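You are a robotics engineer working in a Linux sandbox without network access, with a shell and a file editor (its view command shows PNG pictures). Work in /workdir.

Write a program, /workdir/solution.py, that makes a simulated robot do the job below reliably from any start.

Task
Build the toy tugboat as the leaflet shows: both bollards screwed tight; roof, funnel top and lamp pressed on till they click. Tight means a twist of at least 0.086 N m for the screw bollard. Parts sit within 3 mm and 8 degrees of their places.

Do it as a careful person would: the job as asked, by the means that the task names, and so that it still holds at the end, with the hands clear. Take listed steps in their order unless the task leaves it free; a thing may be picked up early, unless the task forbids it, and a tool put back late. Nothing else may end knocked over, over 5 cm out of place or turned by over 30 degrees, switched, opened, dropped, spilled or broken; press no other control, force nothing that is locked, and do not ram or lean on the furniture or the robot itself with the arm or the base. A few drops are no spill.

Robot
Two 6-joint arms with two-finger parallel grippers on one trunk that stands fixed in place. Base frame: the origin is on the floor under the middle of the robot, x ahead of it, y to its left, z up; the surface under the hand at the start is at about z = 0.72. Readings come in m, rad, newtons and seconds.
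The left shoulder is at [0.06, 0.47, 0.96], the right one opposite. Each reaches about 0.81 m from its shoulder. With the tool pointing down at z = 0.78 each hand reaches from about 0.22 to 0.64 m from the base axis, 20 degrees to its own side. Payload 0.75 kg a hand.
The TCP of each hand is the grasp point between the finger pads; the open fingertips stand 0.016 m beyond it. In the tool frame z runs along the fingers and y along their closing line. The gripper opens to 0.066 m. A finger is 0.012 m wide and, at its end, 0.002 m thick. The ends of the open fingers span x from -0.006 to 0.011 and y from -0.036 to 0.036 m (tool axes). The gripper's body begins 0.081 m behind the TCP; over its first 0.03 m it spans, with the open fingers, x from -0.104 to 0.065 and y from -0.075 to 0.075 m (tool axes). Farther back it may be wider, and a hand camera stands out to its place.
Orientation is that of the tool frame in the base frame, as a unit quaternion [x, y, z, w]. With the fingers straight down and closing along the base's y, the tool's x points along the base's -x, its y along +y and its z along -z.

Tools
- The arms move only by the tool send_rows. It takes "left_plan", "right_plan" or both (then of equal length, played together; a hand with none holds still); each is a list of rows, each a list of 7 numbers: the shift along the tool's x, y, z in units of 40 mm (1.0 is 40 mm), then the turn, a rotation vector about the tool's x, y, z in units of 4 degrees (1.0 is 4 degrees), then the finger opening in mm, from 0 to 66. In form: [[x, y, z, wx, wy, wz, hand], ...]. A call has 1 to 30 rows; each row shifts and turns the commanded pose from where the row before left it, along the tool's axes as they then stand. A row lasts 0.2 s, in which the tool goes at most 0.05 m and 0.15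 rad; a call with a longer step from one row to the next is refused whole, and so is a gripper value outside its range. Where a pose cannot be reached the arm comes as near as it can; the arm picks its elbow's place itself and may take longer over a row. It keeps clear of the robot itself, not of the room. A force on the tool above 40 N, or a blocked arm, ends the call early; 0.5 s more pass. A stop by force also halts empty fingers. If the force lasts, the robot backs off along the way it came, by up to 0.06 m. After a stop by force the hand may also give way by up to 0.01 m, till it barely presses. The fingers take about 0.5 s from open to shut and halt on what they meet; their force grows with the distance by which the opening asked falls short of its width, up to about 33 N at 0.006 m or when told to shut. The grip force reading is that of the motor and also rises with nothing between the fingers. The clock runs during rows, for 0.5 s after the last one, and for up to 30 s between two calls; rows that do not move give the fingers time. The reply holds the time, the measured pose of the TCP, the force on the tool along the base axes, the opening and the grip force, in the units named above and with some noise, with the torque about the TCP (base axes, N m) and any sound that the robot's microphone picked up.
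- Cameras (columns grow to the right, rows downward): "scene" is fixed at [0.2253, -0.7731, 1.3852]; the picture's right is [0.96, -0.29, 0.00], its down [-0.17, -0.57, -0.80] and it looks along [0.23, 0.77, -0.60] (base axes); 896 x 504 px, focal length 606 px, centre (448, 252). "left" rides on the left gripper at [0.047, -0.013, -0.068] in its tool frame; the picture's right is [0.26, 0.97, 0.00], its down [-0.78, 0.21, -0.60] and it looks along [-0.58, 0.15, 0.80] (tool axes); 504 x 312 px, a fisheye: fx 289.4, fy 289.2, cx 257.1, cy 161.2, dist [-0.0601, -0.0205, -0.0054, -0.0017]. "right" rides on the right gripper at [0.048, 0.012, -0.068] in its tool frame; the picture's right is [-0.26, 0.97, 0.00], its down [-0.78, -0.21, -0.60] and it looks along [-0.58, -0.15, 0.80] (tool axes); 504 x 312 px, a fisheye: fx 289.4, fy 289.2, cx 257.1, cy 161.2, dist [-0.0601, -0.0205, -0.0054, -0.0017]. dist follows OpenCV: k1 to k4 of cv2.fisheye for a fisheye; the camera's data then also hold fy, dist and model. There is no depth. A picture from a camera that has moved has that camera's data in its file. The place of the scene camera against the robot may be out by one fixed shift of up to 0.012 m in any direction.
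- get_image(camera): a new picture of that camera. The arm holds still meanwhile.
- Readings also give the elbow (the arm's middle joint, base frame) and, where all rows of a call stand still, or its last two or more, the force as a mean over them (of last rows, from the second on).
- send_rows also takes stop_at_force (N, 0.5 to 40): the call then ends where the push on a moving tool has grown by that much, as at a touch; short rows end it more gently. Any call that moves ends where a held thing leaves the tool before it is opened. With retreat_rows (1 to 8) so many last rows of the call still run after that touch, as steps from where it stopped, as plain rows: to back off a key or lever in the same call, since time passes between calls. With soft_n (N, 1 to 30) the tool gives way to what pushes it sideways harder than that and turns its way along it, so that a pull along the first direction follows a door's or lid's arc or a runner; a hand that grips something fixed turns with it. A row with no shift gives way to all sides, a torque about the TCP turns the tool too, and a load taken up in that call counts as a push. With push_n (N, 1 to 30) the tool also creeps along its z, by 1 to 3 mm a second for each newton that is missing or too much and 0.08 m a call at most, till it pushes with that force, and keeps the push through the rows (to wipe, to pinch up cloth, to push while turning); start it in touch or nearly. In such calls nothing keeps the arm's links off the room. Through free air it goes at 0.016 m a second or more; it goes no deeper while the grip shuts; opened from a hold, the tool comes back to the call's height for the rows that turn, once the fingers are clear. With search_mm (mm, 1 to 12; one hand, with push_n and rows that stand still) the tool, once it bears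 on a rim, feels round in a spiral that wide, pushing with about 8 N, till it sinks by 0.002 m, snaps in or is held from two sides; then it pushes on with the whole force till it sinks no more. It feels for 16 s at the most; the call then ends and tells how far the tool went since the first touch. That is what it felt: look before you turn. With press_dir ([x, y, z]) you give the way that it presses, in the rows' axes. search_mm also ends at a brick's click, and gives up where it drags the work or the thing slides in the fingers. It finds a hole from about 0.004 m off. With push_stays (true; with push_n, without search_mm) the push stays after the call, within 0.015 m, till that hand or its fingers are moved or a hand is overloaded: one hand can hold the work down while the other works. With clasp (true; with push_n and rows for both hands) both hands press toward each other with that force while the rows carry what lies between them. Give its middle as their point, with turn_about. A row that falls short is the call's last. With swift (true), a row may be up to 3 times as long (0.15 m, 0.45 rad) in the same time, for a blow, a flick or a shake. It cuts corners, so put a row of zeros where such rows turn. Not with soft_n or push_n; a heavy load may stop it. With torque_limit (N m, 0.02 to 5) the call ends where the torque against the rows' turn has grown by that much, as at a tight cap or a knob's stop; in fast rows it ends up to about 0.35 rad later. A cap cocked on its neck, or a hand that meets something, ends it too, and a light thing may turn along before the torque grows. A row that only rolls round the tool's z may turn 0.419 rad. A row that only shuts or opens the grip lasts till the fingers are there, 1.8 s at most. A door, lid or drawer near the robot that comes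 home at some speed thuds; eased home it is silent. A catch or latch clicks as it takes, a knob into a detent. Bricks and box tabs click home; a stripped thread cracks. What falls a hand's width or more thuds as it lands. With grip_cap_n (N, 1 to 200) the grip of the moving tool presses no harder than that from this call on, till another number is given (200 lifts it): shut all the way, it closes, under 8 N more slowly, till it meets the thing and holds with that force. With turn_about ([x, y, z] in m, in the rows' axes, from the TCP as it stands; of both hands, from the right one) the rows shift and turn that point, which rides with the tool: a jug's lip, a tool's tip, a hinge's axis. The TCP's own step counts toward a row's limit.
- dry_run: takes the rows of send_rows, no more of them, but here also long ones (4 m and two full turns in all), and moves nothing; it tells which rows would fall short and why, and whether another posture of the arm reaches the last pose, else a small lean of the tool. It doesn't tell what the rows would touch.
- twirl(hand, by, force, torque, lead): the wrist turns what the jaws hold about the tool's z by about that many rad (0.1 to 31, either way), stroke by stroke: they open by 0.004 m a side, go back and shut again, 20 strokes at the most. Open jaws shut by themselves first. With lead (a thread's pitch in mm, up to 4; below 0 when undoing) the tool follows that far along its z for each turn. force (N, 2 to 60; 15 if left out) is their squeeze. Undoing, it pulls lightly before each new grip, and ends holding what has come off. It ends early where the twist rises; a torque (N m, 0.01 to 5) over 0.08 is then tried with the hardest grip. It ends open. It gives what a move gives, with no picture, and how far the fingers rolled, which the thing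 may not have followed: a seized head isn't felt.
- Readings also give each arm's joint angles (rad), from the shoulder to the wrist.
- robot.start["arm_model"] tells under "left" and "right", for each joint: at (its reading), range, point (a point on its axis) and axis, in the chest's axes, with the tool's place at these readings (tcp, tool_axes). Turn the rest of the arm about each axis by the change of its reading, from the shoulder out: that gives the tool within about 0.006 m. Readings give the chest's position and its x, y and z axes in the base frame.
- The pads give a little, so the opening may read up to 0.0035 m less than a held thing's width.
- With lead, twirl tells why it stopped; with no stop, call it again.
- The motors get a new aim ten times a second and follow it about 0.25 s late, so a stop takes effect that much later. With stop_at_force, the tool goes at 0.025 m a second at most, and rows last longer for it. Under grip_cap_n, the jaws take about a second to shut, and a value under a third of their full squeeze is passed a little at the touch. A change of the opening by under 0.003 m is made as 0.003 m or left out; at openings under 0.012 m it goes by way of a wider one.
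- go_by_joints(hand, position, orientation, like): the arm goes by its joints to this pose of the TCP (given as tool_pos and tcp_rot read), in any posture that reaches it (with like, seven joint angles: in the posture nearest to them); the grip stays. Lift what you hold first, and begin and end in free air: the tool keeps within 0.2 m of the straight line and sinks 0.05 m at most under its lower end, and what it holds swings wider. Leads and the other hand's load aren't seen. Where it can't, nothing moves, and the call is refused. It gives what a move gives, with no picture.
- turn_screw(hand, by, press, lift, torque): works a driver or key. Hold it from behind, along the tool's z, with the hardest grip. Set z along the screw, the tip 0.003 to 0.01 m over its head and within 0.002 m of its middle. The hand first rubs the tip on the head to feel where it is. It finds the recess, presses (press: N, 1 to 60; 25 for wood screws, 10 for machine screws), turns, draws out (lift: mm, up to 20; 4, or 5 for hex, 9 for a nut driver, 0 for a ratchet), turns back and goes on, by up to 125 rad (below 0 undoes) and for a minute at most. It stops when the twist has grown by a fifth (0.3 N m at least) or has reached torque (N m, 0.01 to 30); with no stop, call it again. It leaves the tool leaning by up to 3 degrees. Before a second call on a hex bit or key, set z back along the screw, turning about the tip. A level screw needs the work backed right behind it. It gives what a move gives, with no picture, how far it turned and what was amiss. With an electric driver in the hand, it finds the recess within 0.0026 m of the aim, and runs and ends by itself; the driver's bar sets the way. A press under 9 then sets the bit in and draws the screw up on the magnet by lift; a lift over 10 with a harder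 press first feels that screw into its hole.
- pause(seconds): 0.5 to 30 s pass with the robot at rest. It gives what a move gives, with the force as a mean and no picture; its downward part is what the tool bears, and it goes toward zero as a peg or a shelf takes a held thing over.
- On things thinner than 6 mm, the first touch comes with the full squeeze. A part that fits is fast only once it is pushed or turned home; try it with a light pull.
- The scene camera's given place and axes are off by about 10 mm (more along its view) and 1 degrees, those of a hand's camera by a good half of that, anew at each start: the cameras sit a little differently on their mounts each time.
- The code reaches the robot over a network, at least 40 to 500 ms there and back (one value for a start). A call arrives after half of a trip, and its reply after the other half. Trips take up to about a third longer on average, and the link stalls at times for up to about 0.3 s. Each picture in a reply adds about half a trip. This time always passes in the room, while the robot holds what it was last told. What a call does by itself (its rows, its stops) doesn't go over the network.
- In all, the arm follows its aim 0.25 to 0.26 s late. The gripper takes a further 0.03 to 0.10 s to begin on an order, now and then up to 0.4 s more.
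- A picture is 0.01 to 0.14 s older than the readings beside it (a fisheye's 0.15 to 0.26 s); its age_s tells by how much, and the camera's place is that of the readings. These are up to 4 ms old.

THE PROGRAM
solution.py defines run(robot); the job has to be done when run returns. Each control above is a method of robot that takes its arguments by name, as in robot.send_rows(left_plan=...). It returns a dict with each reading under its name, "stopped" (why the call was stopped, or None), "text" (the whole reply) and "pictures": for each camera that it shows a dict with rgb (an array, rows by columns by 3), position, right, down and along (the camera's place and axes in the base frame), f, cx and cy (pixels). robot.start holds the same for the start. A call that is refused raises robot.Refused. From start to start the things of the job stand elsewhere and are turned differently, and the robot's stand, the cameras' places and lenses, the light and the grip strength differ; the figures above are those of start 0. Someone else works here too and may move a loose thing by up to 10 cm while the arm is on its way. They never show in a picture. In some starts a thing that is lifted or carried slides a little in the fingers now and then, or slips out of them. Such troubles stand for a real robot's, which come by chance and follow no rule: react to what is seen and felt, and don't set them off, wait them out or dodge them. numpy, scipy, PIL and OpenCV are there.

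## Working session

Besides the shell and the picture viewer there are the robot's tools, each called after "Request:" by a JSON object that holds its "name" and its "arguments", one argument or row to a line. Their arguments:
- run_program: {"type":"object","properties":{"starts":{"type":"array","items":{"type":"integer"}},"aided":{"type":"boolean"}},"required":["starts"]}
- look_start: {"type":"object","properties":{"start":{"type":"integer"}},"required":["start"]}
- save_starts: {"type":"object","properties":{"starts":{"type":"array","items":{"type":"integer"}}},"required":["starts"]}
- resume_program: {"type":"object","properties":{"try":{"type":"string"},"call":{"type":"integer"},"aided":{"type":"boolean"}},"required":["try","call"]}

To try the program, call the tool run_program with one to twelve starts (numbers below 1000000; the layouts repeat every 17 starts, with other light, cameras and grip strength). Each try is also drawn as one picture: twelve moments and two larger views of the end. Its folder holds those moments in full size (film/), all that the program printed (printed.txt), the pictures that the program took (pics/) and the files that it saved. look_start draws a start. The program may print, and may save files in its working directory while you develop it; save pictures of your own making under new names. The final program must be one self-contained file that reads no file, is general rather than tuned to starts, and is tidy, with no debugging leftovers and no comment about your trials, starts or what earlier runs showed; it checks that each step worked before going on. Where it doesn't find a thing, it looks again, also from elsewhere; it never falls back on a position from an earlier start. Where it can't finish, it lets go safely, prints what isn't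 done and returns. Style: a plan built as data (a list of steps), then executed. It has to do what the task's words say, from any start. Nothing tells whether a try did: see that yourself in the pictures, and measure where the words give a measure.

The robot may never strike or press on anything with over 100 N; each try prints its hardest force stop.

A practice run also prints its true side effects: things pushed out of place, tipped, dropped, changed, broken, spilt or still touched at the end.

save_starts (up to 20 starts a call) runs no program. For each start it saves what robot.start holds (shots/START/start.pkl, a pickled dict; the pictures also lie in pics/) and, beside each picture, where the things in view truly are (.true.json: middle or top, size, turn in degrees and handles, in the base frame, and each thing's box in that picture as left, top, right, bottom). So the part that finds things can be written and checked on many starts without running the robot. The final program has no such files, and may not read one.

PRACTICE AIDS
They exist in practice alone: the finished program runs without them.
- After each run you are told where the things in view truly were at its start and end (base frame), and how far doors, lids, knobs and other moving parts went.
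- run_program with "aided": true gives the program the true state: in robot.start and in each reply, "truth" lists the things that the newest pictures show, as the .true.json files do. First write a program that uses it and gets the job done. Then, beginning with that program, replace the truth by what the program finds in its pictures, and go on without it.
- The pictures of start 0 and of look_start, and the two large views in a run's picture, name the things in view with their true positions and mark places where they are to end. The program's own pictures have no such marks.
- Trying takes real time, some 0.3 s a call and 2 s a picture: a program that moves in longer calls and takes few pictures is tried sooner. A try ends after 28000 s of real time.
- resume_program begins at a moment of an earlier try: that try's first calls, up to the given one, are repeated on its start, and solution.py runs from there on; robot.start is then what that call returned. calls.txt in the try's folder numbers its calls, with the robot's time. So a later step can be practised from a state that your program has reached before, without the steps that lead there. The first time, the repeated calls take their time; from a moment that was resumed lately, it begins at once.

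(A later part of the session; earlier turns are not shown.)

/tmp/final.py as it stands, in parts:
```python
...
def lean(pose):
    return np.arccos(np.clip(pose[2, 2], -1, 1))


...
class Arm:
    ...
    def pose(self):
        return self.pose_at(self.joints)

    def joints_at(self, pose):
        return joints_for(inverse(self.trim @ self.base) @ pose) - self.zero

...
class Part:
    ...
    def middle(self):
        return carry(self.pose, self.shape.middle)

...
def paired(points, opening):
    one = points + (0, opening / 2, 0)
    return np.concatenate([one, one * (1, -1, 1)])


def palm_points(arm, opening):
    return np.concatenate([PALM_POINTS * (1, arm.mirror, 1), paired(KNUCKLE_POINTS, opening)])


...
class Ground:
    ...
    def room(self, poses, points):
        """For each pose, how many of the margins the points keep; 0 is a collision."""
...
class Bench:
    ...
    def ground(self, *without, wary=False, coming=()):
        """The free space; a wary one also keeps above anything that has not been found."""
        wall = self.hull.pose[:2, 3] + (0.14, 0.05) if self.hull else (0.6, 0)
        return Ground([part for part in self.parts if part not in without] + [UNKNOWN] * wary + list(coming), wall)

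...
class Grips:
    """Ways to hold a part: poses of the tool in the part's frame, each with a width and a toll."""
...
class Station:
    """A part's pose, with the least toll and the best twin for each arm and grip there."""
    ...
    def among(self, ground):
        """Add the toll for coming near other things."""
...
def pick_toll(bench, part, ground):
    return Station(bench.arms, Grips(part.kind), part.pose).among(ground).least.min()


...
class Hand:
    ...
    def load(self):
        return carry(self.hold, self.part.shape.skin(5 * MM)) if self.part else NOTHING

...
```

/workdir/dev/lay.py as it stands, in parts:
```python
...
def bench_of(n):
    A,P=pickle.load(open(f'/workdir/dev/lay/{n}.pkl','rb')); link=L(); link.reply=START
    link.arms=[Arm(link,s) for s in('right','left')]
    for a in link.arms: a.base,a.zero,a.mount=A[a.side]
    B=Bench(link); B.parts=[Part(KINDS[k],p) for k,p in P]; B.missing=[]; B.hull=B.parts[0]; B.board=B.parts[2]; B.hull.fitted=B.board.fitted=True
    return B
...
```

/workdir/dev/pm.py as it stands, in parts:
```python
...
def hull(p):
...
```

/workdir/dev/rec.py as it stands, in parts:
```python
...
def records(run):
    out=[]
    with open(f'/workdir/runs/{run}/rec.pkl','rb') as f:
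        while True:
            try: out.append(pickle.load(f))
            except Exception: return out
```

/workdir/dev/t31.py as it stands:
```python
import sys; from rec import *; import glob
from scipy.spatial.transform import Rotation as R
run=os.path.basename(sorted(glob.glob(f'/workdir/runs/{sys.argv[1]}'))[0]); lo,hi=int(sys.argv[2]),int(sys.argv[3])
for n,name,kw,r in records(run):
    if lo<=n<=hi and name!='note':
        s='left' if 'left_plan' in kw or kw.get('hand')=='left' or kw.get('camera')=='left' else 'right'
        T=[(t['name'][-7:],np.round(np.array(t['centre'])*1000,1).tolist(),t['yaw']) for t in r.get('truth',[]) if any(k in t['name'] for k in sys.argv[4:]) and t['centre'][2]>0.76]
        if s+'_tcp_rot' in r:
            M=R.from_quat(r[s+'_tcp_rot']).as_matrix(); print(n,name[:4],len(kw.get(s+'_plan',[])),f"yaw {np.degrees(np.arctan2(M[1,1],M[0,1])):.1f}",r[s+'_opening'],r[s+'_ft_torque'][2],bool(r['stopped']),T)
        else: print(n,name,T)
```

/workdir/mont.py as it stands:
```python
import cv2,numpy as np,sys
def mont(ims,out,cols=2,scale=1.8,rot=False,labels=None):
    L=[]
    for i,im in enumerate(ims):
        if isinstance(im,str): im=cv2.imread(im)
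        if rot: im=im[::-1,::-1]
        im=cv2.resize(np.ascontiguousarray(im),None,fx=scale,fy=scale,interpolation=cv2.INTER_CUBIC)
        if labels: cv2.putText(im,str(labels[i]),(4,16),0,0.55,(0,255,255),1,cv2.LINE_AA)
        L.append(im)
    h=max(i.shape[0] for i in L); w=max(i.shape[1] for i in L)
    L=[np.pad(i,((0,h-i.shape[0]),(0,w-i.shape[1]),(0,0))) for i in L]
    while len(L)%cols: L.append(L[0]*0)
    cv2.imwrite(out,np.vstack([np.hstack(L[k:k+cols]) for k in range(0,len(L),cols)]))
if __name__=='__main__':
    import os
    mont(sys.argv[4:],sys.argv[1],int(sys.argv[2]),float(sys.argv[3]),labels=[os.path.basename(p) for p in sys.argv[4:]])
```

```bash
cd /workdir; cat m.sh; ls runs/029_start6/*.jpg | sed 's/.*\///' | tr '\n' ' ' | cut -c1-900; echo; sed -n 1,140p runs/029_start6/log.txt | grep -v "found\|saved" | cut -c1-200
```

```text
#!/bin/bash
# m.sh RUN cols scale n...
r=$(ls -d /workdir/runs/$1* | head -1); c=$2; s=$3; shift 3; f=""; for n in "$@"; do f="$f $r/o$(printf %04d $n).jpg"; done
python3 /workdir/mont.py /workdir/v/a.png $c $s $f
o0081.jpg o0100.jpg o0103.jpg o0121.jpg o0124.jpg o0128.jpg o0132.jpg o0134.jpg o0141.jpg o0146.jpg o0168.jpg o0171.jpg o0188.jpg o0191.jpg o0211.jpg o0214.jpg o0237.jpg o0240.jpg o0257.jpg o0260.jpg o0278.jpg o0281.jpg o0300.jpg o0303.jpg o0324.jpg o0327.jpg o0348.jpg o0353.jpg o0360.jpg o0364.jpg o0366.jpg o0377.jpg o0380.jpg o0385.jpg o0389.jpg o0391.jpg o0402.jpg o0405.jpg o0411.jpg o0415.jpg o0417.jpg o0430.jpg o0433.jpg o0439.jpg o0443.jpg o0445.jpg o0456.jpg o0459.jpg o0548.jpg o0551.jpg o0557.jpg o0561.jpg o0563.jpg o0573.jpg o0578.jpg o0718.jpg o0723.jpg o0729.jpg o0733.jpg o0735.jpg o0744.jpg o0747.jpg o0753.jpg o0757.jpg o0759.jpg o0771.jpg o0774.jpg o0777.jpg o0782.jpg o0786.jpg o0788.jpg o0801.jpg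 o0804.jpg o0809.jpg o0813.jpg o0815.jpg o0826.jpg o0829.jpg o0834.jpg o0840.jpg o0844.jpg o0846.jpg o0852.jpg o0857.jpg o0863.jpg o0867.jpg o0869.jpg o0879.jpg o0882.jpg o0887.jpg 

  78 time survey 112 real 170 cpu 25
  78 red funnel ring push left 45.00 [10.3 38.3 6.9] [0.0 40.0 0.0] toll 4.41 at [0.0 -17.4 6.1]
  81   look 0.89 trim [0.3 0.3 0.2 0.0 -0.0 0.1] part 1.36/102 [0.2 0.1 0.0 -0.0 0.0 -0.6] None/boat/[-0.3 0.6 0.0] o0081
  83     steer 0.00 0.00 [-0.5 -0.0 9.8] 0.47 owed 0.00 F [-2.2 1.4 1.2]
  84     steer 5.00 0.00 [-0.1 -0.5 6.2] 0.47 owed 1.40 F [-3.0 1.9 0.3]
  85     steer 3.60 0.00 [-0.8 -0.5 2.4] 0.96 owed 0.00 F [-3.1 2.1 1.1]
  86     steer 2.44 0.00 [1.1 -0.4 -0.2] 1.19 owed 0.00 F [2.4 -1.5 0.4]
  88   pushed 0.02 [-1.6 -3.6 3.3] [3.8 -3.5 0.3]
 100   seek [601.3 88.7 743.0] [red funnel ring] o0100 o0100 o0100
 100 red funnel ring push left 25.00 [9.7 -33.5 10.3] [6.9 39.4 0.0] toll 2.69 at [-3.0 -17.1 6.4]
 103   look 0.87 trim [0.3 -0.3 -0.4 0.1 -0.1 0.1] part 1.18/186 [0.5 -0.4 0.0 -0.0 -0.0 -0.4] None/boat/[-0.3 0.4 0.3] o0103
 105     steer 0.00 0.00 [0.6 -0.4 8.5] 0.71 owed 0.00 F [1.1 -1.1 -0.4]
 106     steer 5.00 0.00 [0.5 0.7 5.3] 0.84 owed 1.84 F [-0.1 -0.1 1.1]
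 107     steer 3.16 0.00 [0.3 -0.1 0.6] 0.27 owed 0.00 F [-2.0 0.0 0.2]
 109   pushed 1.11 [0.1 -2.8 3.3] [4.7 -2.3 -1.2]
 121   seek [607.6 117.5 743.0] [red funnel ring] o0121 o0121 o0121
 121 red funnel ring left tilt 20.00 toll 11.33 relay
 124   look 0.87 trim [-0.1 -0.4 0.1 0.1 -0.2 0.1] part 1.19/208 [0.3 -0.9 -0.0 0.0 0.0 0.4] None/boat/[-0.8 0.4 0.4] o0124
 126     steer 10.00 0.00 [0.2 0.1 0.9] 0.28 owed 0.00 F [-0.4 0.0 0.3]
 127   gripped 28.80 29.60 1.11 0.57
 128     in hand 3 0.72 [-0.7 -0.0 -0.0 -0.2 -0.1 0.0]
 128   look 0.79 trim [-0.2 -0.5 -0.1 0.1 -0.1 0.1] host None/boat/[-0.9 0.7 0.3] o0128
 132     in hand 1 0.71 [-0.1 0.1 -0.0 -0.2 -0.6 -0.0]
 132   look 0.93 trim [0.1 0.1 -0.3 0.1 -0.1 0.0] host None/boat/[-0.6 0.1 0.2] o0132
 134     in hand 1 0.83 [0.0 0.0 0.1 0.0 -0.7 -0.1]
 134   look 0.91 trim [0.6 -0.2 -0.3 0.1 -0.0 0.0] host None/boat/[-0.5 -0.0 0.1] o0134
 135     steer 5.00 0.00 [0.8 -1.0 2.4] 1.30 owed 0.55 F [-0.5 3.6 0.7]
 136     steer 4.45 0.00 [-0.3 -1.8 -0.2] 1.85 owed 2.45 F [0.3 -1.0 4.6]
 137     steer 1.50 0.00 [-0.5 -0.5 -0.3] 0.71 owed 3.78 F [-1.6 3.0 4.3]
 139   opened 45.60 45.80 [0.9 -0.8 0.4]
 141   look 0.91 trim [0.2 0.3 -0.2 0.2 -0.1 -0.0] part 1.28/231 [0.8 0.2 0.0 -0.0 -0.0 0.2] None/boat/[-0.3 -0.1 0.1] o0141
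 141 funnel top push right 40.00 [4.9 -1.3 14.7] [-6.9 -39.4 0.0] toll 7.66 at [-0.6 -3.7 4.9]
 146   look 0.76 trim [-0.0 0.9 -0.3 -0.1 -0.1 -0.1] part 1.24/219 [0.1 0.1 -0.0 0.0 -0.0 -0.6] None/boat/[-0.1 0.3 0.0] o0146
 148     steer 0.00 0.00 [0.1 1.5 12.1] 1.50 owed 0.00 F [-0.5 -0.6 0.4]
 149     steer 0.00 0.00 [0.3 0.9 11.9] 0.98 owed 0.00 F [-1.6 -1.7 0.5]
 150     steer 5.00 0.00 [0.1 1.0 9.2] 0.96 owed 2.31 F [-2.0 -1.3 0.1]
 151     steer 2.69 0.00 [0.2 0.7 5.9] 0.73 owed 0.00 F [-2.3 -1.9 1.2]
 152     steer 5.00 0.00 [-0.1 0.2 1.1] 0.26 owed 0.22 F [-2.6 -1.8 1.0]
 153     steer 1.50 0.00 [0.6 0.1 1.1] 0.62 owed 1.72 F [-5.3 -4.0 4.5]
 154     steer 1.50 0.00 [0.5 0.8 0.9] 0.94 owed 3.06 F [1.3 1.4 2.8]
 156   pushed 0.75 [0.5 -1.4 0.3] [3.9 3.0 -2.9]
 168   seek [594.4 -45.5 743.0] [funnel top] o0168 o0168 o0168
 168 funnel top push right 45.00 [8.0 0.0 14.3] [-6.9 -39.4 0.0] toll 7.52 at [-1.1 -6.5 4.8]
 171   look 0.88 trim [-0.9 -0.1 -0.3 0.0 -0.1 -0.1] part 1.22/249 [0.7 0.1 -0.0 0.0 -0.0 -0.9] None/boat/[0.3 0.6 0.1] o0171
 173     steer 5.00 0.00 [0.8 0.3 7.8] 0.85 owed 0.84 F [-5.5 -3.5 1.7]
 174     steer 4.16 0.00 [1.1 0.9 6.8] 1.37 owed 4.00 F [-0.2 -0.3 1.1]
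 176   pushed 6.41 [-0.2 0.8 6.8] [3.6 3.0 -1.9]
 188   seek [592.7 -45.6 743.0] [funnel top] o0188 o0188 o0188
 188 funnel top push right 40.00 [4.9 -1.3 14.7] [6.9 -39.4 0.0] toll 7.51 at [0.6 -3.7 4.9]
 191   look 0.72 trim [-0.2 0.5 -0.7 -0.1 -0.1 -0.1] part 1.18/225 [0.4 0.2 -0.0 0.0 -0.0 1.0] None/boat/[0.4 0.5 -0.1] o0191
 193     steer 5.00 0.00 [1.4 0.2 10.9] 1.42 owed 2.01 F [-2.3 -1.9 1.6]
 194     steer 2.99 0.00 [-1.3 0.2 4.5] 1.28 owed 0.00 F [-4.4 -3.3 0.9]
 195     steer 4.48 0.00 [0.9 1.2 1.4] 1.49 owed 1.42 F [-1.6 0.0 0.7]
 196     steer 1.50 0.00 [0.4 0.9 0.9] 0.98 owed 2.39 F [0.4 0.0 1.9]
 197     steer 1.50 0.00 [-0.1 1.0 0.9] 0.95 owed 3.89 F [-0.4 -0.2 2.1]
 199   pushed 0.85 [-1.0 -0.7 1.7] [4.7 3.2 -1.6]
 211   seek [606.2 -45.8 743.0] [funnel top] o0211 o0211 o0211
 211 funnel top push right 40.00 [7.6 0.5 14.8] [-13.7 -37.6 0.0] toll 7.16 at [-2.3 -6.3 4.8]
 214   look 0.86 trim [-0.6 -0.4 -0.3 0.1 -0.1 -0.0] part 1.22/252 [1.0 0.2 -0.0 -0.0 0.0 4.0] None/boat/[0.5 0.2 0.2] o0214
 216     steer 0.00 0.00 [-0.2 1.3 12.4] 1.37 owed 0.00 F [-2.2 -3.0 1.2]
 217     steer 0.00 0.00 [0.9 0.5 12.5] 1.01 owed 0.00 F [-5.2 -3.7 1.9]
 218     steer 5.00 0.00 [-0.5 1.5 7.7] 1.61 owed 0.20 F [-2.1 -2.1 1.0]
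 219     steer 4.80 0.00 [1.3 0.3 5.0] 1.33 owed 2.37 F [2.0 0.8 0.2]
 220     steer 2.63 0.00 [-0.9 0.6 1.7] 1.12 owed 0.00 F [-2.4 -2.5 3.3]
 221     steer 1.71 0.00 [0.4 0.9 1.3] 0.95 owed 1.28 F [-1.7 -2.7 4.2]
 222     steer 1.50 0.00 [0.5 1.1 1.6] 1.18 owed 2.78 F [-1.1 -0.1 0.5]
 223     steer 1.50 0.00 [0.0 0.7 1.3] 0.73 owed 3.90 F [-2.7 -2.1 3.6]
 225   pushed 1.43 [0.4 0.2 2.0] [3.6 3.9 -2.8]
 237   seek [590.3 -47.5 743.0] [funnel top] o0237 o0237 o0237
 237 funnel top push right 40.00 [7.6 0.5 14.8] [-13.7 -37.6 0.0] toll 7.30 at [-2.3 -6.3 4.8]
 240   look 0.87 trim [-0.5 -0.2 -0.2 0.1 -0.0 -0.0] part 1.18/258 [0.7 -0.2 -0.0 -0.0 0.0 -3.0] None/boat/[0.6 0.4 0.1] o0240
 242     steer 0.00 0.00 [0.6 1.0 12.4] 1.17 owed 0.00 F [-2.7 -2.2 0.7]
 243     steer 5.00 0.00 [1.3 0.9 11.0] 1.59 owed 3.55 F [-1.9 -1.2 0.9]
 245   pushed 10.14 [0.6 1.8 11.3] [4.5 3.3 -3.0]
 257   seek [586.8 -50.8 743.0] [funnel top] o0257 o0257 o0257
 257 funnel top push right 40.00 [7.6 0.8 14.6] [-6.9 -39.4 0.0] toll 6.94 at [-0.9 -4.9 4.8]
 260   look 0.85 trim [-0.3 -0.4 0.0 0.1 0.1 0.0] part 1.17/246 [0.8 -0.2 -0.0 -0.0 0.0 3.2] None/boat/[0.5 0.5 0.2] o0260
 262     steer 0.00 0.00 [1.1 1.8 12.2] 2.11 owed 0.00 F [-1.7 -1.0 0.5]
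 263     steer 0.00 0.00 [0.0 -0.1 10.3] 0.14 owed 0.00 F [-2.9 -3.6 0.1]
 264     steer 5.00 0.00 [0.8 1.6 8.3] 1.77 owed 3.05 F [-1.3 -0.9 1.1]
 266   pushed 8.02 [0.5 0.2 8.1] [4.1 2.5 -1.4]
 278   seek [593.7 -52.7 743.0] [funnel top] o0278 o0278 o0278
 278 funnel top push right 40.00 [7.6 0.8 14.6] [-6.9 -39.4 0.0] toll 6.91 at [-0.9 -4.9 4.8]
 281   look 0.51 trim [-0.6 -1.2 -0.6 0.2 -0.2 -0.1] part 1.17/258 [0.6 -0.8 -0.0 0.0 -0.0 -3.0] None/boat/[0.2 0.4 -0.0] o0281
 283     steer 0.00 0.00 [-0.3 0.1 12.3] 0.32 owed 0.00 F [-1.5 -1.7 0.3]
 284     steer 5.00 0.00 [-0.2 1.2 8.8] 1.19 owed 1.48 F [-2.1 -1.8 1.5]
 285     steer 3.52 0.00 [-0.3 -1.0 3.4] 1.05 owed 0.00 F [-3.4 -2.5 1.7]
 286     steer 3.37 0.00 [1.4 1.5 3.5] 2.04 owed 3.37 F [-1.2 -1.1 0.8]
 288   pushed 2.75 [0.3 0.8 3.3] [3.8 3.4 -3.0]
 300   seek [593.6 -53.3 743.0] [funnel top] o0300 o0300 o0300
 300 funnel top push right 35.00 [-0.2 -0.6 14.9] [-6.9 -39.4 0.0] toll 6.77 at [-1.1 -6.0 4.7]
 303   look 0.79 trim [-0.1 -0.0 -0.2 0.0 0.0 -0.0] part 1.24/97 [-0.1 0.6 0.0 -0.0 0.0 -0.1] None/boat/[0.2 0.1 -0.1] o0303
 305     steer 5.00 0.00 [2.6 -0.3 9.6] 2.62 owed 0.73 F [-0.5 0.2 0.6]
 306     steer 4.27 0.00 [1.3 0.7 6.9] 1.45 owed 1.60 F [0.9 0.4 1.0]
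 307     steer 3.40 0.00 [1.0 -1.0 1.8] 1.41 owed 0.00 F [-3.5 -3.7 1.2]
 308     steer 1.77 0.00 [1.6 -0.1 1.5] 1.60 owed 1.49 F [1.9 1.4 1.7]
 309     steer 1.50 0.00 [1.3 -0.3 1.0] 1.38 owed 2.49 F [-1.3 0.2 5.0]
 310     steer 1.50 0.00 [1.1 -0.2 0.7] 1.11 owed 3.66 F [2.4 2.0 5.3]
 312   pushed 1.05 [1.6 -0.2 1.9] [4.7 2.5 -2.2]
 324   seek [589.7 -53.6 743.0] [funnel top] o0324 o0324 o0324
 324 funnel top push right 35.00 [-0.2 -0.6 14.9] [-0.0 -40.0 0.0] toll 6.53 at [0.0 -6.1 4.7]
 327   look 0.74 trim [-0.0 -0.1 -0.3 0.1 0.0 -0.0] part 1.28/106 [-0.2 0.7 0.0 -0.0 0.0 0.0] None/boat/[0.1 -0.0 -0.1] o0327
 329     steer 5.00 0.00 [0.8 0.4 7.0] 0.92 owed 0.00 F [-4.1 -3.4 1.0]
 330     steer 5.00 0.00 [-0.5 1.2 3.2] 1.34 owed 1.25 F [-1.4 -1.4 0.6]
 331     steer 1.98 0.00 [-0.1 1.0 1.3] 1.03 owed 0.08 F [-1.5 -0.5 2.2]
 332     steer 1.50 0.00 [0.7 0.5 1.2] 0.82 owed 1.42 F [0.5 0.9 2.8]
 333     steer 1.50 0.00 [-0.3 0.0 1.2] 0.30 owed 2.92 F [-1.8 -2.2 3.0]
 334     steer 1.50 0.00 [-0.0 0.9 1.1] 0.87 owed 4.30 F [-3.9 -3.0 3.3]
 336   pushed 1.57 [1.6 0.5 2.1] [4.8 3.4 -2.3]
 348   seek [595.4 -57.0 743.0] [funnel top] o0348 o0348 o0348
```

```bash
cd /workdir; ./m.sh 029_start6 2 1.0 146 171 214 327; python3 dev/t31.py 029_start6 141 330 funnel 2>&1 | head -40; ls runs/029_start6 | grep -v "^o\|^state"; ls runs/029_start6/pics | head
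```

```text
141 get_image []
142 go_b 0 yaw 34.1 0.0456 0.01 False []
143 send 22 yaw 90.1 0.0456 0.01 False []
144 go_b 0 yaw 89.9 0.066 -0.01 False []
145 send 20 yaw 68.2 0.0 0.04 False []
146 get_image []
147 send 7 yaw 68.5 0.0 -0.01 False []
148 send 5 yaw 68.7 0.0 0.01 False []
149 send 5 yaw 68.7 0.0 0.05 False []
150 send 5 yaw 68.4 0.0 -0.01 False []
151 send 5 yaw 68.6 0.0 0.0 False []
152 send 5 yaw 68.3 0.0 -0.02 False []
153 send 5 yaw 68.6 0.0 0.01 False []
154 send 5 yaw 68.4 0.0 0.04 False []
155 send 2 yaw 68.3 0.0 0.03 False []
156 send 7 yaw 68.4 0.0 -0.04 False []
157 send 9 yaw 68.7 0.0 0.0 False []
158 go_b 0 yaw 68.6 0.0 -0.04 False []
159 send 6 yaw 68.8 0.0 0.04 False []
160 go_b 0 yaw 68.9 0.0 0.02 False []
161 send 12 yaw 113.7 0.0 -0.02 False []
162 get_image []
163 go_b 0 yaw 113.8 0.0 0.01 False []
164 send 22 yaw -6.1 0.0 0.03 False []
165 get_image []
166 go_b 0 yaw -5.9 0.0 0.02 False []
167 send 21 yaw 84.6 0.0 -0.04 False []
168 get_image []
169 go_b 0 yaw 84.7 0.0 -0.03 False []
170 send 22 yaw 150.5 0.0 0.03 False []
171 get_image []
172 send 7 yaw 150.3 0.0 0.0 False []
173 send 5 yaw 150.6 0.0 -0.01 False []
174 send 5 yaw 150.5 0.0 0.06 False []
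175 send 2 yaw 150.4 0.0 -0.02 False []
176 send 7 yaw 150.6 0.0 0.01 False []
177 send 9 yaw 150.5 0.0 0.0 False []
178 go_b 0 yaw 150.7 0.0 -0.02 False []
179 send 6 yaw 150.6 0.0 0.01 False []
180 go_b 0 yaw 150.9 0.0 0.05 False []
base
calls.txt
film
film.png
log.txt
pics
printed.txt
rec.pkl
solution.py
000_left.json
000_left.png
000_right.json
000_right.png
000_scene.json
000_scene.png
006_right.json
006_right.png
010_right.json
010_right.png
```

View /workdir/v/a.png

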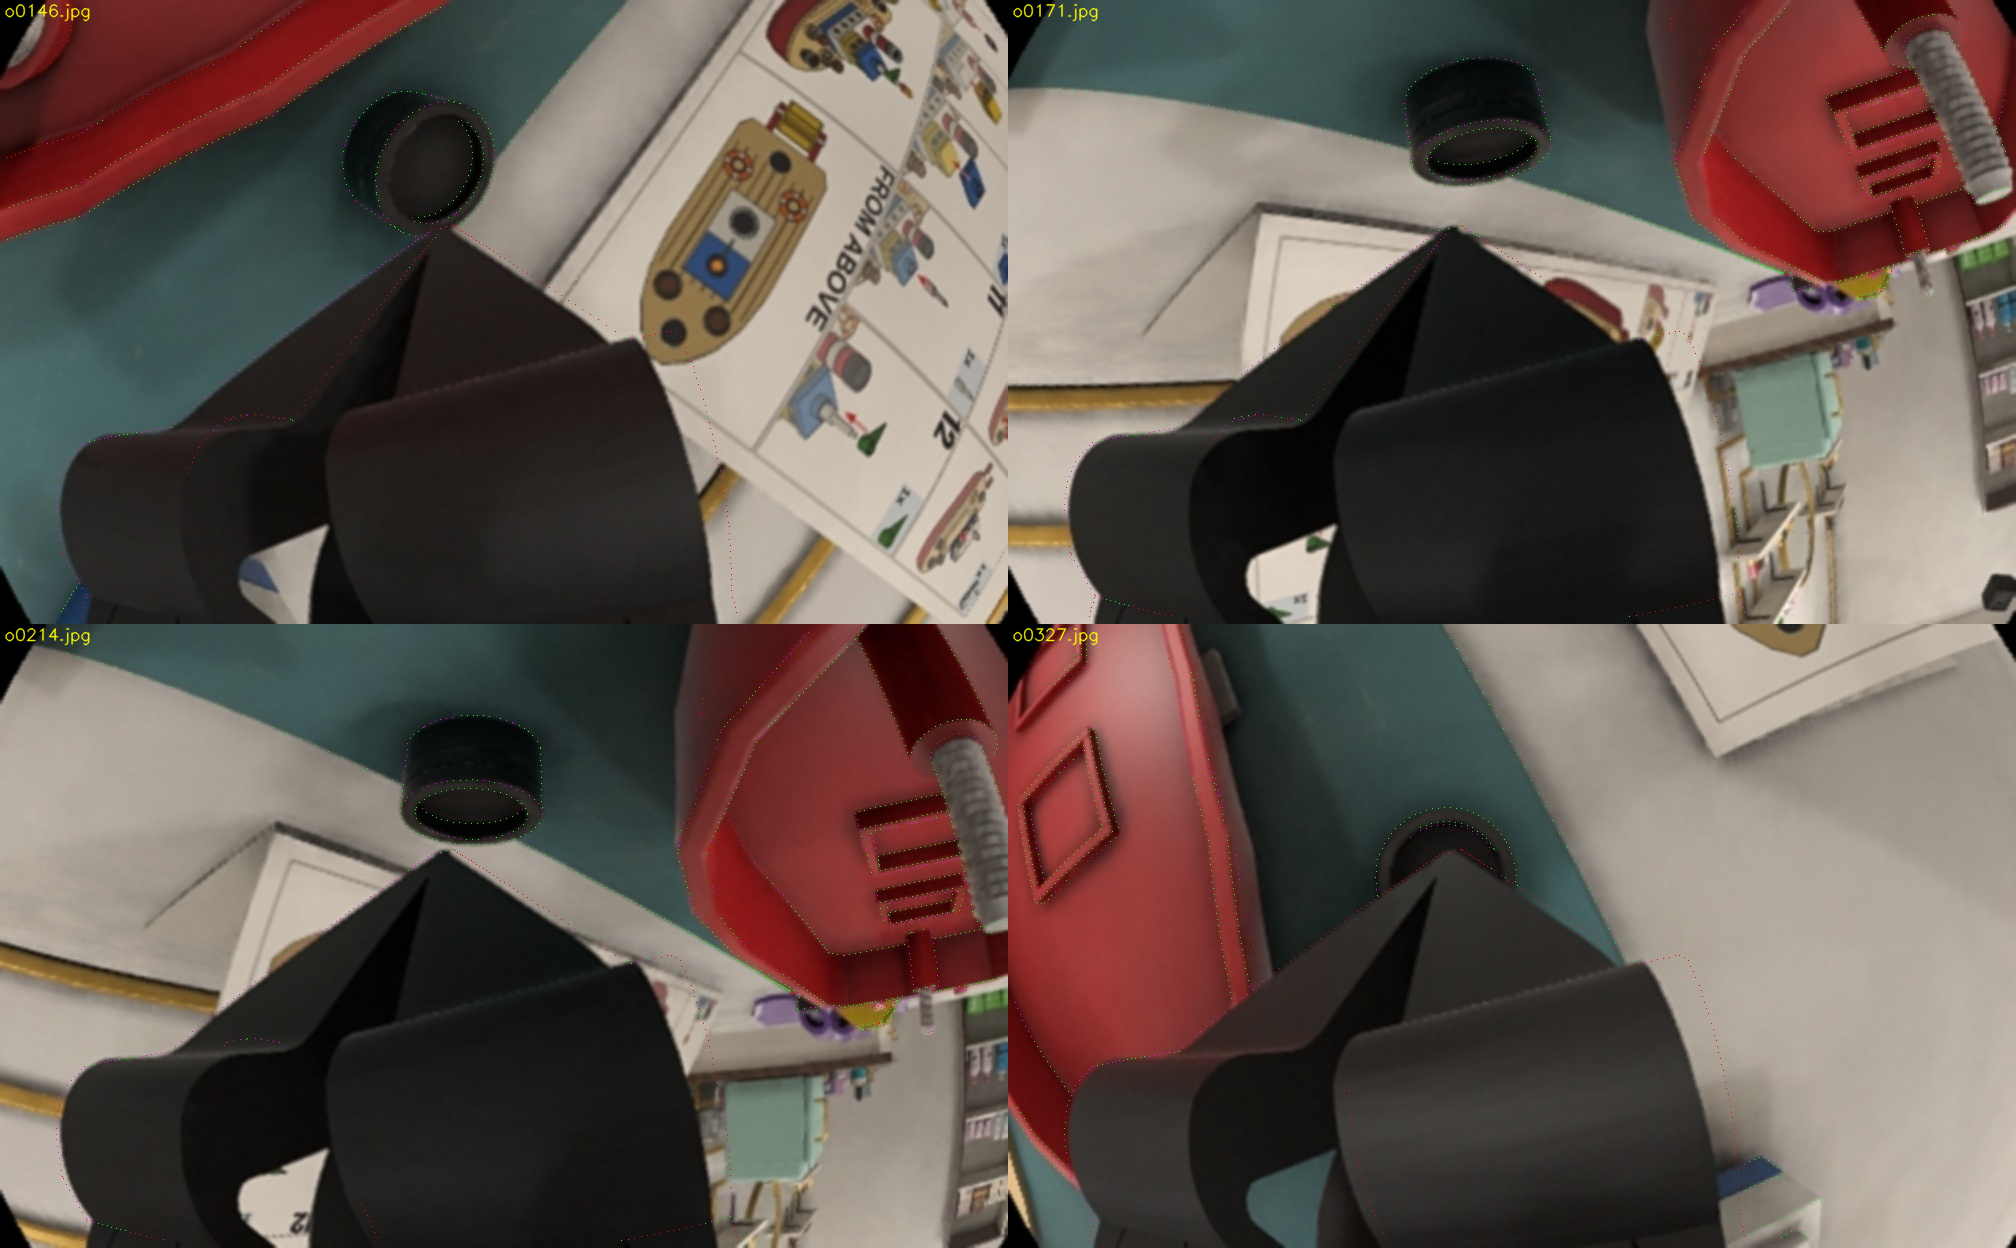

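```bash
cd /workdir; cat dev/lay.py; cat dev/t24.py; grep -n "funnel top" runs/029_start6/log.txt | grep -v "seek\|push right" | cut -c1-160 | head -30; awk '$1>=1240 && $1<=1256' runs/029_start6/log.txt | cut -c1-200; awk '$1>=1345 && $1<=1356' runs/029_start6/log.txt | cut -c1-200
```

```text
"""all 17 layouts as light pickles, for offline planning"""
from harness import *
import glob
class L: pass
START=pickle.load(open('/workdir/shots/0/start.pkl','rb')); START.pop('pictures',None)
def bench_of(n):
    A,P=pickle.load(open(f'/workdir/dev/lay/{n}.pkl','rb')); link=L(); link.reply=START
    link.arms=[Arm(link,s) for s in('right','left')]
    for a in link.arms: a.base,a.zero,a.mount=A[a.side]
    B=Bench(link); B.parts=[Part(KINDS[k],p) for k,p in P]; B.missing=[]; B.hull=B.parts[0]; B.board=B.parts[2]; B.hull.fitted=B.board.fitted=True
    return B
if __name__=='__main__':
    os.makedirs('lay',exist_ok=True)
    for f in glob.glob('/workdir/runs/01[01]_start*/cal.pkl'):
        A,S,P=pickle.load(open(f,'rb')); pickle.dump((A,P),open(f"lay/{f.split('start')[1].split('/')[0]}.pkl",'wb'))
    for f in glob.glob('/workdir/runs/024_start*/state0056.pkl'):
        st=pickle.load(open(f,'rb')); pickle.dump(({a['side']:(a['base'],a['zero'],a['mount']) for a in st['arms']},[(k,p) for k,p,_ in st['parts']]),open(f"lay/{f.split('start')[1].split('/')[0]}.pkl",'wb'))
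    for n in range(17):
        B=bench_of(n); inv=inverse(B.hull.pose)
        print(n,len(B.parts),np.round(B.hull.pose[:2,3],3).tolist(),[(p.kind.name,*np.round(carry(inv,p.middle)[:2]*1000).astype(int).tolist()) for p in B.parts[3:] if abs(carry(inv,p.middle)[0])<0.17 and carry(inv,p.middle)[1]>0])
"""dry plan of whole layouts with a hand that teleports the parts"""
from lay import *
class Tele:
    def __init__(s,B,out): s.B,s.out,s.part=B,out,None
    def push(s,part,k): s.out.append(f'PUSH {part.kind.name} {k.arm.side[0]}{np.degrees(np.pi-lean(k.tool)):.0f} y{k.tip[1]*1000:.0f} toll {k.toll:.1f} off {np.linalg.norm((carry(k.tool,k.tip)-part.middle)[:2])*1000:.0f} {(k.shift[:2]*1000).round()}'); part.pose=shifted(part.pose,k.shift)
    def take(s,m):
        T=m.part.pose@m.tool; s.part=m.part
        s.last=f'{m.part.kind.name}:{m.arm.side[0]}{np.degrees(np.arctan2(-T[2,0],-T[2,2])):.0f}({m.toll:.0f})'+('*' if m.width!=m.part.kind.pinches[0].width else '')
        if m.toll>5 or m.relay is not None: s.out.append(s.last+'>'*(m.relay is not None))
    def set_down(s,pose): s.part.pose=pose; s.part=None
for n in (range(17) if len(sys.argv)<2 else map(int,sys.argv[1:])):
    B=bench_of(n); out=[]; t=time.time(); J=Job.__new__(Job); J.bench=B; J.fitted={'hull':B.hull}; J.hand=Tele(B,out)
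    J.clear_the_way(); out.append(f'|{time.time()-t:.0f}s|')
    for st in STEPS:
        try: p=J.fetch(st)
        except Setback as e: out.append('FAIL '+str(e)); p=B.loose(st.kind)[0]
        p.pose=J.seat(st); p.fitted=True; J.fitted[st.name]=p; J.hand.part=None
    print(n,B.hull.pose[:2,3].round(2),round(time.time()-t),'; '.join(out),flush=True)
16:  78   found funnel top 1.16 [601.4 -6.3 736.3] 0.00
65: 168   found funnel top 1.28 [598.9 -6.4 736.3] 0.00
72: 188   found funnel top 1.23 [598.9 -6.6 736.3] 0.00
82: 211   found funnel top 1.26 [603.0 -10.1 736.3] 0.00
95: 237   found funnel top 1.26 [599.8 -13.0 736.3] 0.00
102: 257   found funnel top 1.28 [599.8 -13.1 736.3] 0.00
110: 278   found funnel top 1.30 [599.9 -13.2 736.3] 0.00
119: 300   found funnel top 1.29 [596.7 -14.8 736.3] 0.00
130: 324   found funnel top 1.28 [595.6 -17.7 736.3] 0.00
141: 348   found funnel top 1.30 [595.9 -17.9 736.3] 0.00
581: 981 STEP funnel top
590:1003   found funnel top 1.17 [596.2 -19.9 736.3] 0.00
600:1026   found funnel top 1.22 [596.6 -22.2 736.3] 0.00
606:1045   found funnel top 1.26 [596.7 -22.2 736.3] 0.00
613:1065   found funnel top 1.25 [596.5 -21.7 736.3] 0.00
620:1085   found funnel top 1.21 [596.0 -23.9 736.3] 0.00
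631:1109   found funnel top 1.23 [595.6 -24.1 736.3] 0.00
641:1132   found funnel top 1.22 [594.8 -25.9 736.3] 0.00
652:1156   found funnel top 1.29 [595.9 -27.6 736.3] 0.00
653:1156 !! setback funnel top the funnel top cannot be gripped the right way
654:1158 STEP funnel top
664:1181   found funnel top 1.26 [596.0 -28.2 736.3] 0.00
670:1200   found funnel top 1.22 [596.0 -28.2 736.3] 0.00
679:1222   found funnel top 1.26 [596.8 -30.0 736.3] 0.00
688:1244   found funnel top 1.17 [596.7 -29.8 736.3] 0.00
689:1244 funnel top right tilt 50.00 toll 6.18 
695:1252 !! setback funnel top the fingers did not get down beside the funnel top
696:1253 STEP funnel top
705:1275   found funnel top 1.30 [598.3 -29.3 736.3] 0.00
716:1299   found funnel top 1.26 [596.9 -32.9 736.3] 0.00
1244   seek [603.4 -64.1 743.0] [funnel top] o1244 o1244 o1244
1244   found funnel top 1.17 [596.7 -29.8 736.3] 0.00
1244 funnel top right tilt 50.00 toll 6.18 
1247   look 0.98 trim [-1.2 0.2 -0.2 0.1 -0.1 -0.2] part 1.25/245 [0.8 1.3 -0.0 -0.0 0.0 4.3] None/boat/[1.5 -0.1 -1.3] o1247
1249     steer 0.00 0.00 [3.0 3.4 39.2] 4.61 owed 0.00 F [-1.5 -1.3 -0.1]
1250     steer 0.00 0.00 [0.7 0.9 36.6] 1.32 owed 0.00 F [0.5 -0.3 0.6]
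1251     steer 10.00 0.00 [1.6 1.2 37.2] 2.03 owed 10.00 F [-3.0 -1.7 0.9]
1252     steer 0.00 0.00 [1.4 0.6 37.1] 1.58 owed 9.98 F [0.6 0.4 0.3]
1252 !! setback funnel top the fingers did not get down beside the funnel top
1253 STEP funnel top
1253 funnel top push right 45.00 [-0.0 -1.7 14.0] [-20.0 -34.6 0.0] toll 5.80 at [-1.7 -3.0 4.9]
1256   look 0.74 trim [0.2 0.4 -0.8 0.0 -0.0 -0.1] part 0.92/80 [-0.0 -1.2 -0.0 0.0 0.0 -1.4] None/boat/[1.3 -0.2 -1.3] o1256
1347   seek [616.8 -64.7 743.0] [funnel top] o1347 o1347 o1347
1347   found funnel top 1.26 [599.3 -35.4 736.3] 0.00
1347 funnel top right tilt 45.00 toll 7.91 
1350   look 1.00 trim [-0.8 -0.2 -0.3 0.1 -0.1 -0.2] part 1.25/255 [0.8 0.8 -0.0 -0.0 0.0 4.6] None/boat/[1.6 0.7 -1.2] o1350
1352     steer 10.00 0.00 [2.2 1.0 21.4] 2.42 owed 7.66 F [-4.2 -3.2 1.2]
1353     steer 2.34 0.00 [3.6 1.3 21.9] 3.81 owed 10.00 F [2.1 0.7 0.5]
1354     steer 0.00 0.00 [-0.6 0.4 19.3] 0.80 owed 0.00 F [-1.1 -1.2 1.0]
1354 !! setback funnel top the fingers did not get down beside the funnel top
1354 !!!! FAILED funnel top funnel top keeps going wrong
1356 time funnel top 2848 real 3719 cpu 490
1356 == saved funnel top
1356 STEP wheelhouse
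1356 wheelhouse right tilt -45.00 toll 4.14 
```

```bash
cd /workdir; cat dev/rec.py; cat dev/calls.py; cat > dev/t34.py <<'E'
from harness import *
import glob
r=glob.glob(f'/workdir/runs/{sys.argv[1]}*')[0]
f=open(r+'/rec.pkl','rb'); n=0
while True:
    try: x=pickle.load(f)
    except EOFError: break
    n+=1
    if n==1: print(type(x), len(x))
    break
E
cd dev; python3 t34.py 029_start6; python3 - <<'E'
import pickle
s=pickle.load(open('/workdir/shots/0/start.pkl','rb'))
for j in s['arm_model']['right']['joints'] if 'joints' in s['arm_model']['right'] else s['arm_model']['right']: print(j)
E
```

```text
import pickle,numpy as np,os,time
class TimeUp(BaseException): pass
class Rec:
    """records calls; rgb is left to the run's pics folder"""
    def __init__(s,robot):
        s.robot=robot; s.start=robot.start; s.Refused=robot.Refused; s.n=0; s.limit=1e18; s.f=open('rec.pkl','wb'); s._put('start',{},robot.start)
    def _put(s,name,kw,r):
        r=dict(r)
        if 'pictures' in r: r['pictures']={c:{k:v for k,v in p.items() if k!='rgb'} for c,p in r['pictures'].items()}
        pickle.dump((s.n,name,kw,r),s.f); s.f.flush()
    def note(s,*a): pickle.dump((s.n,'note',a,{}),s.f); s.f.flush()
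    def __getattr__(s,name):
        def f(**kw):
            if time.time()>s.limit or os.path.exists('/workdir/STOP'): raise TimeUp()
            s.n+=1; r=getattr(s.robot,name)(**kw); s._put(name,kw,r); return r
        return f
def records(run):
    out=[]
    with open(f'/workdir/runs/{run}/rec.pkl','rb') as f:
        while True:
            try: out.append(pickle.load(f))
            except Exception: return out
import sys; from rec import *; import glob,numpy as np
run=os.path.basename(sorted(glob.glob(f'/workdir/runs/{sys.argv[1]}*'))[0]); base=int(open(f'/workdir/runs/{run}/base').read()); lo,hi=int(sys.argv[2]),int(sys.argv[3])
for n,name,kw,r in records(run):
    if lo<=n+base<=hi and name!='note':
        s='left' if 'left_plan' in kw or kw.get('hand')=='left' or kw.get('camera')=='left' else 'right'
        if name=='get_image': p=r['pictures'][kw['camera']]; print(n+base,name,np.round(p['position'],4),p.get('age_s')); continue
        rows=np.array(kw.get(s+'_plan',[[0]*7]))
        ex={k:v for k,v in r.items() if not k.startswith(('left_','right_','chest','pictures','text','truth','clock','stopped','left j','right j'))}
        print(n+base,name,s,len(rows),np.round(rows[:,:3].sum(0)*40,1),rows[-1,6].round(1),{k:v for k,v in kw.items() if 'plan' not in k and k not in('position','orientation','like','hand','press_dir')},r['clock'],r[s+'_tool_pos'],r[s+'_opening'],r[s+'_force'],r[s+'_ft_torque'],r['stopped'],ex or '')
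<class 'tuple'> 4
at
range
point
axis
slides
tcp
tool_axes
```

```bash
cd /workdir/dev; python3 - <<'E'
import pickle,numpy as np
from rec import records
s=pickle.load(open('/workdir/shots/0/start.pkl','rb'))
print(s['arm_model']['right']['range'])
for n,name,kw,r in records('029_start6'):
    if n in range(1245,1254) or n in range(1348,1356) or n in range(171,177) or n in range(241,246):
        if name!='get_image': print(n,name,r['right_joint angles'],r['right_tool_pos'],r['right_force'],r['right_elbow'],r['stopped'],[k for k in r if 'reach' in k], r['text'][-150:].replace('\n','|') if n in(1248,1251) else '')
E
cd ..; ./m.sh 029_start6 2 1.0 1247 1350
```

```text
[[-3.05433, 3.05433], [-1.81514, 1.22173], [0.0, 0.0], [0.03491, 3.10669], [-3.05433, 3.05433], [-1.8326, 2.19911], [-3.05433, 3.05433]]
172 send_rows [0.597, 1.145, 0.0, 0.833, 0.688, 0.541, -0.934] [0.602, -0.0233, 0.7707] [-3.9, -2.6, 2.2] [0.3059, -0.3031, 1.03] None [] 
173 send_rows [0.597, 1.157, 0.0, 0.824, 0.696, 0.532, -0.953] [0.6029, -0.0225, 0.7665] [-5.5, -3.5, 1.7] [0.307, -0.302, 1.0261] None [] 
174 send_rows [0.597, 1.161, 0.0, 0.824, 0.709, 0.527, -0.96] [0.6032, -0.022, 0.7655] [-0.2, -0.3, 1.1] [0.3071, -0.3019, 1.0249] None [] 
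175 send_rows [0.597, 1.161, 0.0, 0.822, 0.707, 0.531, -0.958] [0.6027, -0.0221, 0.7651] [1.0, 1.0, -0.3] [0.3071, -0.3019, 1.0249] None [] 
176 send_rows [0.545, 1.042, 0.0, 1.066, 0.899, 0.478, -1.204] [0.5953, -0.0613, 0.7661] [3.6, 3.0, -1.9] [0.3069, -0.3202, 1.0601] None [] 
241 send_rows [0.602, 1.161, 0.0, 0.756, 0.522, 0.644, -1.03] [0.6001, -0.0263, 0.7716] [-5.2, -3.8, 1.1] [0.3061, -0.301, 1.0248] None [] 
242 send_rows [0.602, 1.164, 0.0, 0.745, 0.51, 0.651, -1.025] [0.6007, -0.0265, 0.7715] [-2.7, -2.2, 0.7] [0.306, -0.3008, 1.0241] None [] 
243 send_rows [0.602, 1.166, 0.0, 0.747, 0.511, 0.641, -1.028] [0.6013, -0.0266, 0.77] [-1.9, -1.2, 0.9] [0.307, -0.3001, 1.0231] None [] 
244 send_rows [0.602, 1.168, 0.0, 0.747, 0.511, 0.648, -1.028] [0.6004, -0.0268, 0.7692] [-2.9, -0.8, -0.9] [0.307, -0.3001, 1.0231] None [] 
245 send_rows [0.56, 1.019, 0.0, 1.054, 0.691, 0.534, -1.257] [0.5873, -0.0634, 0.7707] [4.5, 3.3, -3.0] [0.3031, -0.3179, 1.066] None [] 
1245 go_by_joints [0.333, 1.152, 0.0, 0.456, 0.73, 1.405, 1.686] [0.6081, -0.1414, 0.8678] [5.0, 1.4, -0.7] [0.3421, -0.3719, 1.0269] None [] 
1246 send_rows [0.469, 1.079, 0.0, 0.963, 1.08, 0.731, -1.564] [0.5984, -0.0644, 0.7894] [4.7, 2.5, -2.2] [0.3211, -0.3371, 1.049] None [] 
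1248 send_rows [0.487, 1.223, 0.0, 0.672, 0.986, 0.843, -1.456] [0.6082, -0.0389, 0.7899] [-3.2, -2.3, 0.9] [0.3269, -0.3289, 1.006] None [] ow a turn about the tool's z of: [4.538, -1.571]|chest position: [0.0001, 0.0, 0.9601]|chest axes: [[1.0, 0.0, 0.0], [0.0, 1.0, 0.0], [0.0, 0.0, 1.0]]
1249 send_rows [0.49, 1.229, 0.0, 0.642, 0.941, 0.876, -1.393] [0.6056, -0.038, 0.7922] [-1.5, -1.3, -0.1] [0.3268, -0.3269, 1.005] None [] 
1250 send_rows [0.49, 1.232, 0.0, 0.628, 0.906, 0.901, -1.361] [0.6033, -0.0401, 0.7898] [0.5, -0.3, 0.6] [0.327, -0.327, 1.0039] None [] 
1251 send_rows [0.49, 1.232, 0.0, 0.628, 0.908, 0.895, -1.36] [0.6041, -0.0399, 0.7903] [-3.0, -1.7, 0.9] [0.3269, -0.3273, 1.003] None [] ow a turn about the tool's z of: [4.363, -1.571]|chest position: [0.0001, 0.0, 0.9601]|chest axes: [[1.0, 0.0, 0.0], [0.0, 1.0, 0.0], [0.0, 0.0, 1.0]]
1252 send_rows [0.49, 1.232, 0.0, 0.625, 0.899, 0.899, -1.353] [0.6039, -0.0404, 0.7903] [0.6, 0.4, 0.3] [0.3269, -0.3273, 1.003] None [] 
1253 send_rows [0.49, 1.234, 0.0, 0.62, 0.895, 0.904, -1.349] [0.604, -0.0403, 0.7912] [-3.4, -1.6, -0.2] [0.3269, -0.3273, 1.003] None [] 
1348 go_by_joints [0.717, 0.951, 0.0, 0.726, -0.171, 1.206, 0.648] [0.5544, -0.0809, 0.8635] [1.7, 1.8, -0.8] [0.2699, -0.2869, 1.086] None [] 
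1349 send_rows [0.494, 1.08, 0.0, 0.934, 0.895, 0.714, -1.337] [0.597, -0.0648, 0.7809] [-1.6, -0.8, 1.4] [0.318, -0.331, 1.049] None [] 
1351 send_rows [0.503, 1.227, 0.0, 0.658, 0.833, 0.836, -1.297] [0.6071, -0.0442, 0.7768] [-1.6, -1.9, 1.3] [0.325, -0.3241, 1.0051] None [] 
1352 send_rows [0.503, 1.23, 0.0, 0.654, 0.826, 0.841, -1.279] [0.6064, -0.045, 0.7745] [-4.2, -3.2, 1.2] [0.3251, -0.324, 1.0042] None [] 
1353 send_rows [0.503, 1.23, 0.0, 0.651, 0.824, 0.836, -1.279] [0.6077, -0.0448, 0.7749] [2.1, 0.7, 0.5] [0.3251, -0.324, 1.0042] None [] 
1354 send_rows [0.503, 1.23, 0.0, 0.654, 0.819, 0.852, -1.274] [0.6037, -0.0454, 0.7725] [-1.1, -1.2, 1.0] [0.3251, -0.324, 1.0042] None [] 
1355 send_rows [0.503, 1.23, 0.0, 0.654, 0.815, 0.857, -1.276] [0.6033, -0.0456, 0.772] [2.4, 1.3, 0.4] [0.3251, -0.324, 1.0042] None [] 
```

View /workdir/v/a.png

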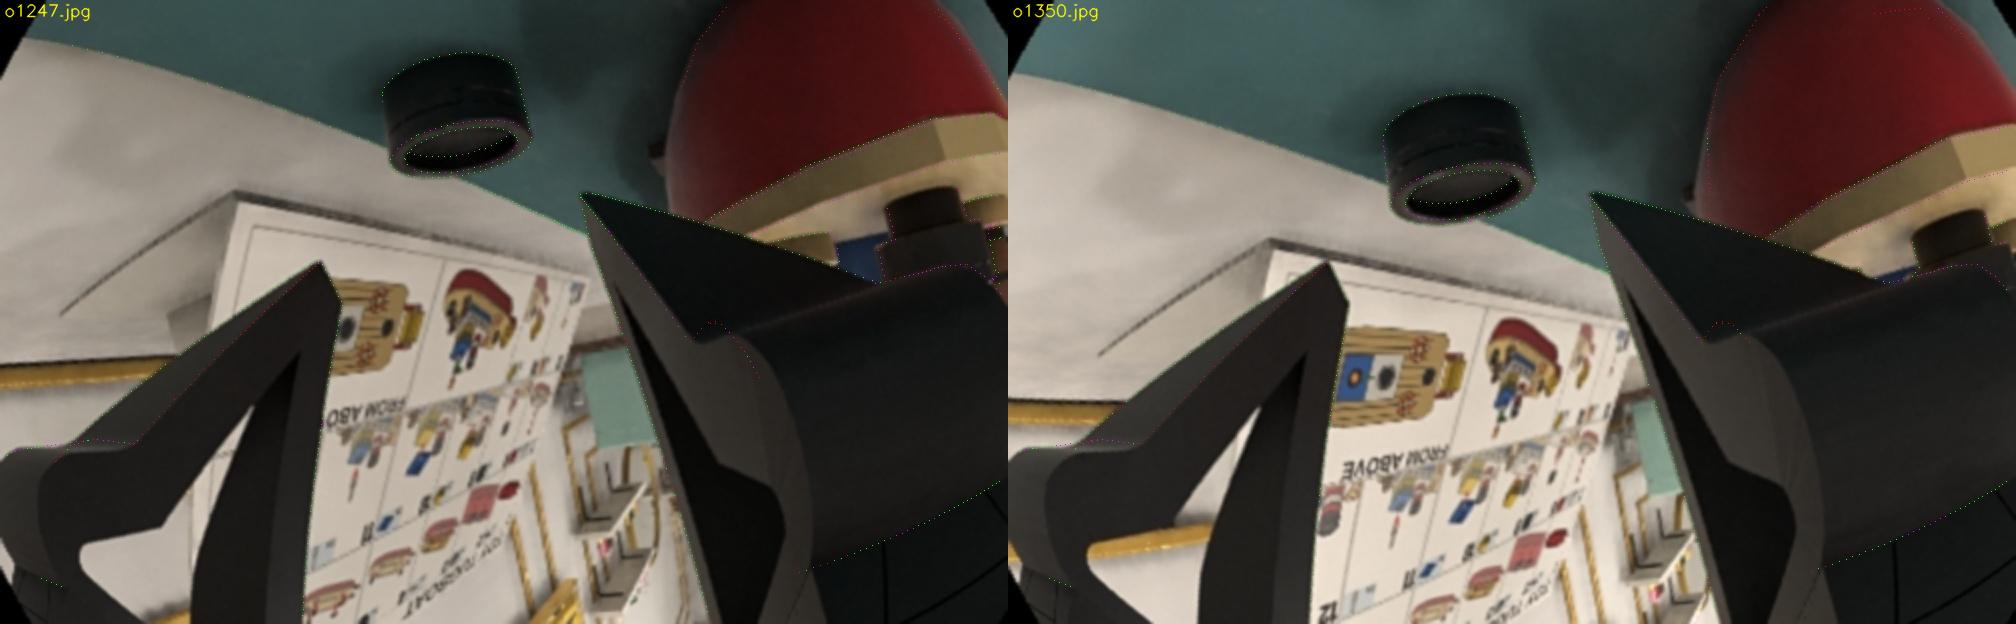

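```bash
cd /workdir/dev; cat > t35.py <<'E'
from lay import *
for n in range(17):
    B=bench_of(n)
    for p in B.parts[3:]:
        g=B.ground(p); t=pick_toll(B,p,g)
        if t>5:
            G=Grips(p.kind); S=Station(B.arms,G,p.pose); raw=S.tolls.copy(); S.among(g)
            print(n,p.kind.name,(p.middle[:2]*1000).round(),'hull',(B.hull.pose[:2,3]*1000).round(),'toll %.1f'%t,'reach only',raw.min(1).round(1))
            for a in range(2):
                for i in np.argsort(S.tolls[a])[:1]:
                    if np.isfinite(S.tolls[a,i]):
                        T=S.tools[i]; o=G.widths[S.grip[i]]+2*PICK_GAP
                        print('     ',B.arms[a].side,'tilt %.0f'%np.degrees(np.pi-lean(T)),'yaw %.0f'%np.degrees(np.arctan2(T[1,2],T[0,2])),'strain %.1f'%raw[a,i],'finger',g.room(T[None],paired(FINGER_POINTS,o)),'palm',g.room(T[None],palm_points(B.arms[a],o)),B.arms[a].joints_at(T).round(2))
E
python3 t35.py
```

```text
2 pennant [ 229. -257.] hull [456.  73.] toll 8.5 reach only [0.1 6.3]
      right tilt 50 yaw 124 strain 7.3 finger [5] palm [5] [ 0.33  0.58  2.37  1.2   0.9  -2.88]
5 ballast weight [553. -18.] hull [ 461. -127.] toll inf reach only [1.5 inf]
6 red funnel ring [601.  48.] hull [509.  71.] toll inf reach only [inf 0.8]
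6 funnel top [602.  -7.] hull [509.  71.] toll inf reach only [2.4 3.9]
9 red funnel ring [615. -99.] hull [511.  22.] toll 11.7 reach only [0.4 inf]
      right tilt 25 yaw 11 strain 1.5 finger [5] palm [3] [ 0.65  1.19  0.66 -0.26  0.92  0.61]
12 funnel top [659. -69.] hull [568. -28.] toll inf reach only [3.6 inf]
13 red funnel ring [562.   6.] hull [457.  24.] toll inf reach only [0.8 0.6]
13 lamp [ 238. -181.] hull [457.  24.] toll 17.5 reach only [0.1 0.5]
      right tilt 15 yaw -171 strain 5.5 finger [3] palm [3] [ 0.9   0.53  2.    0.3   0.82 -2.61]
15 red funnel ring [544.   3.] hull [455. -26.] toll inf reach only [0.5 0.4]
16 red funnel ring [611. -25.] hull [512.  22.] toll inf reach only [ 2. inf]
```

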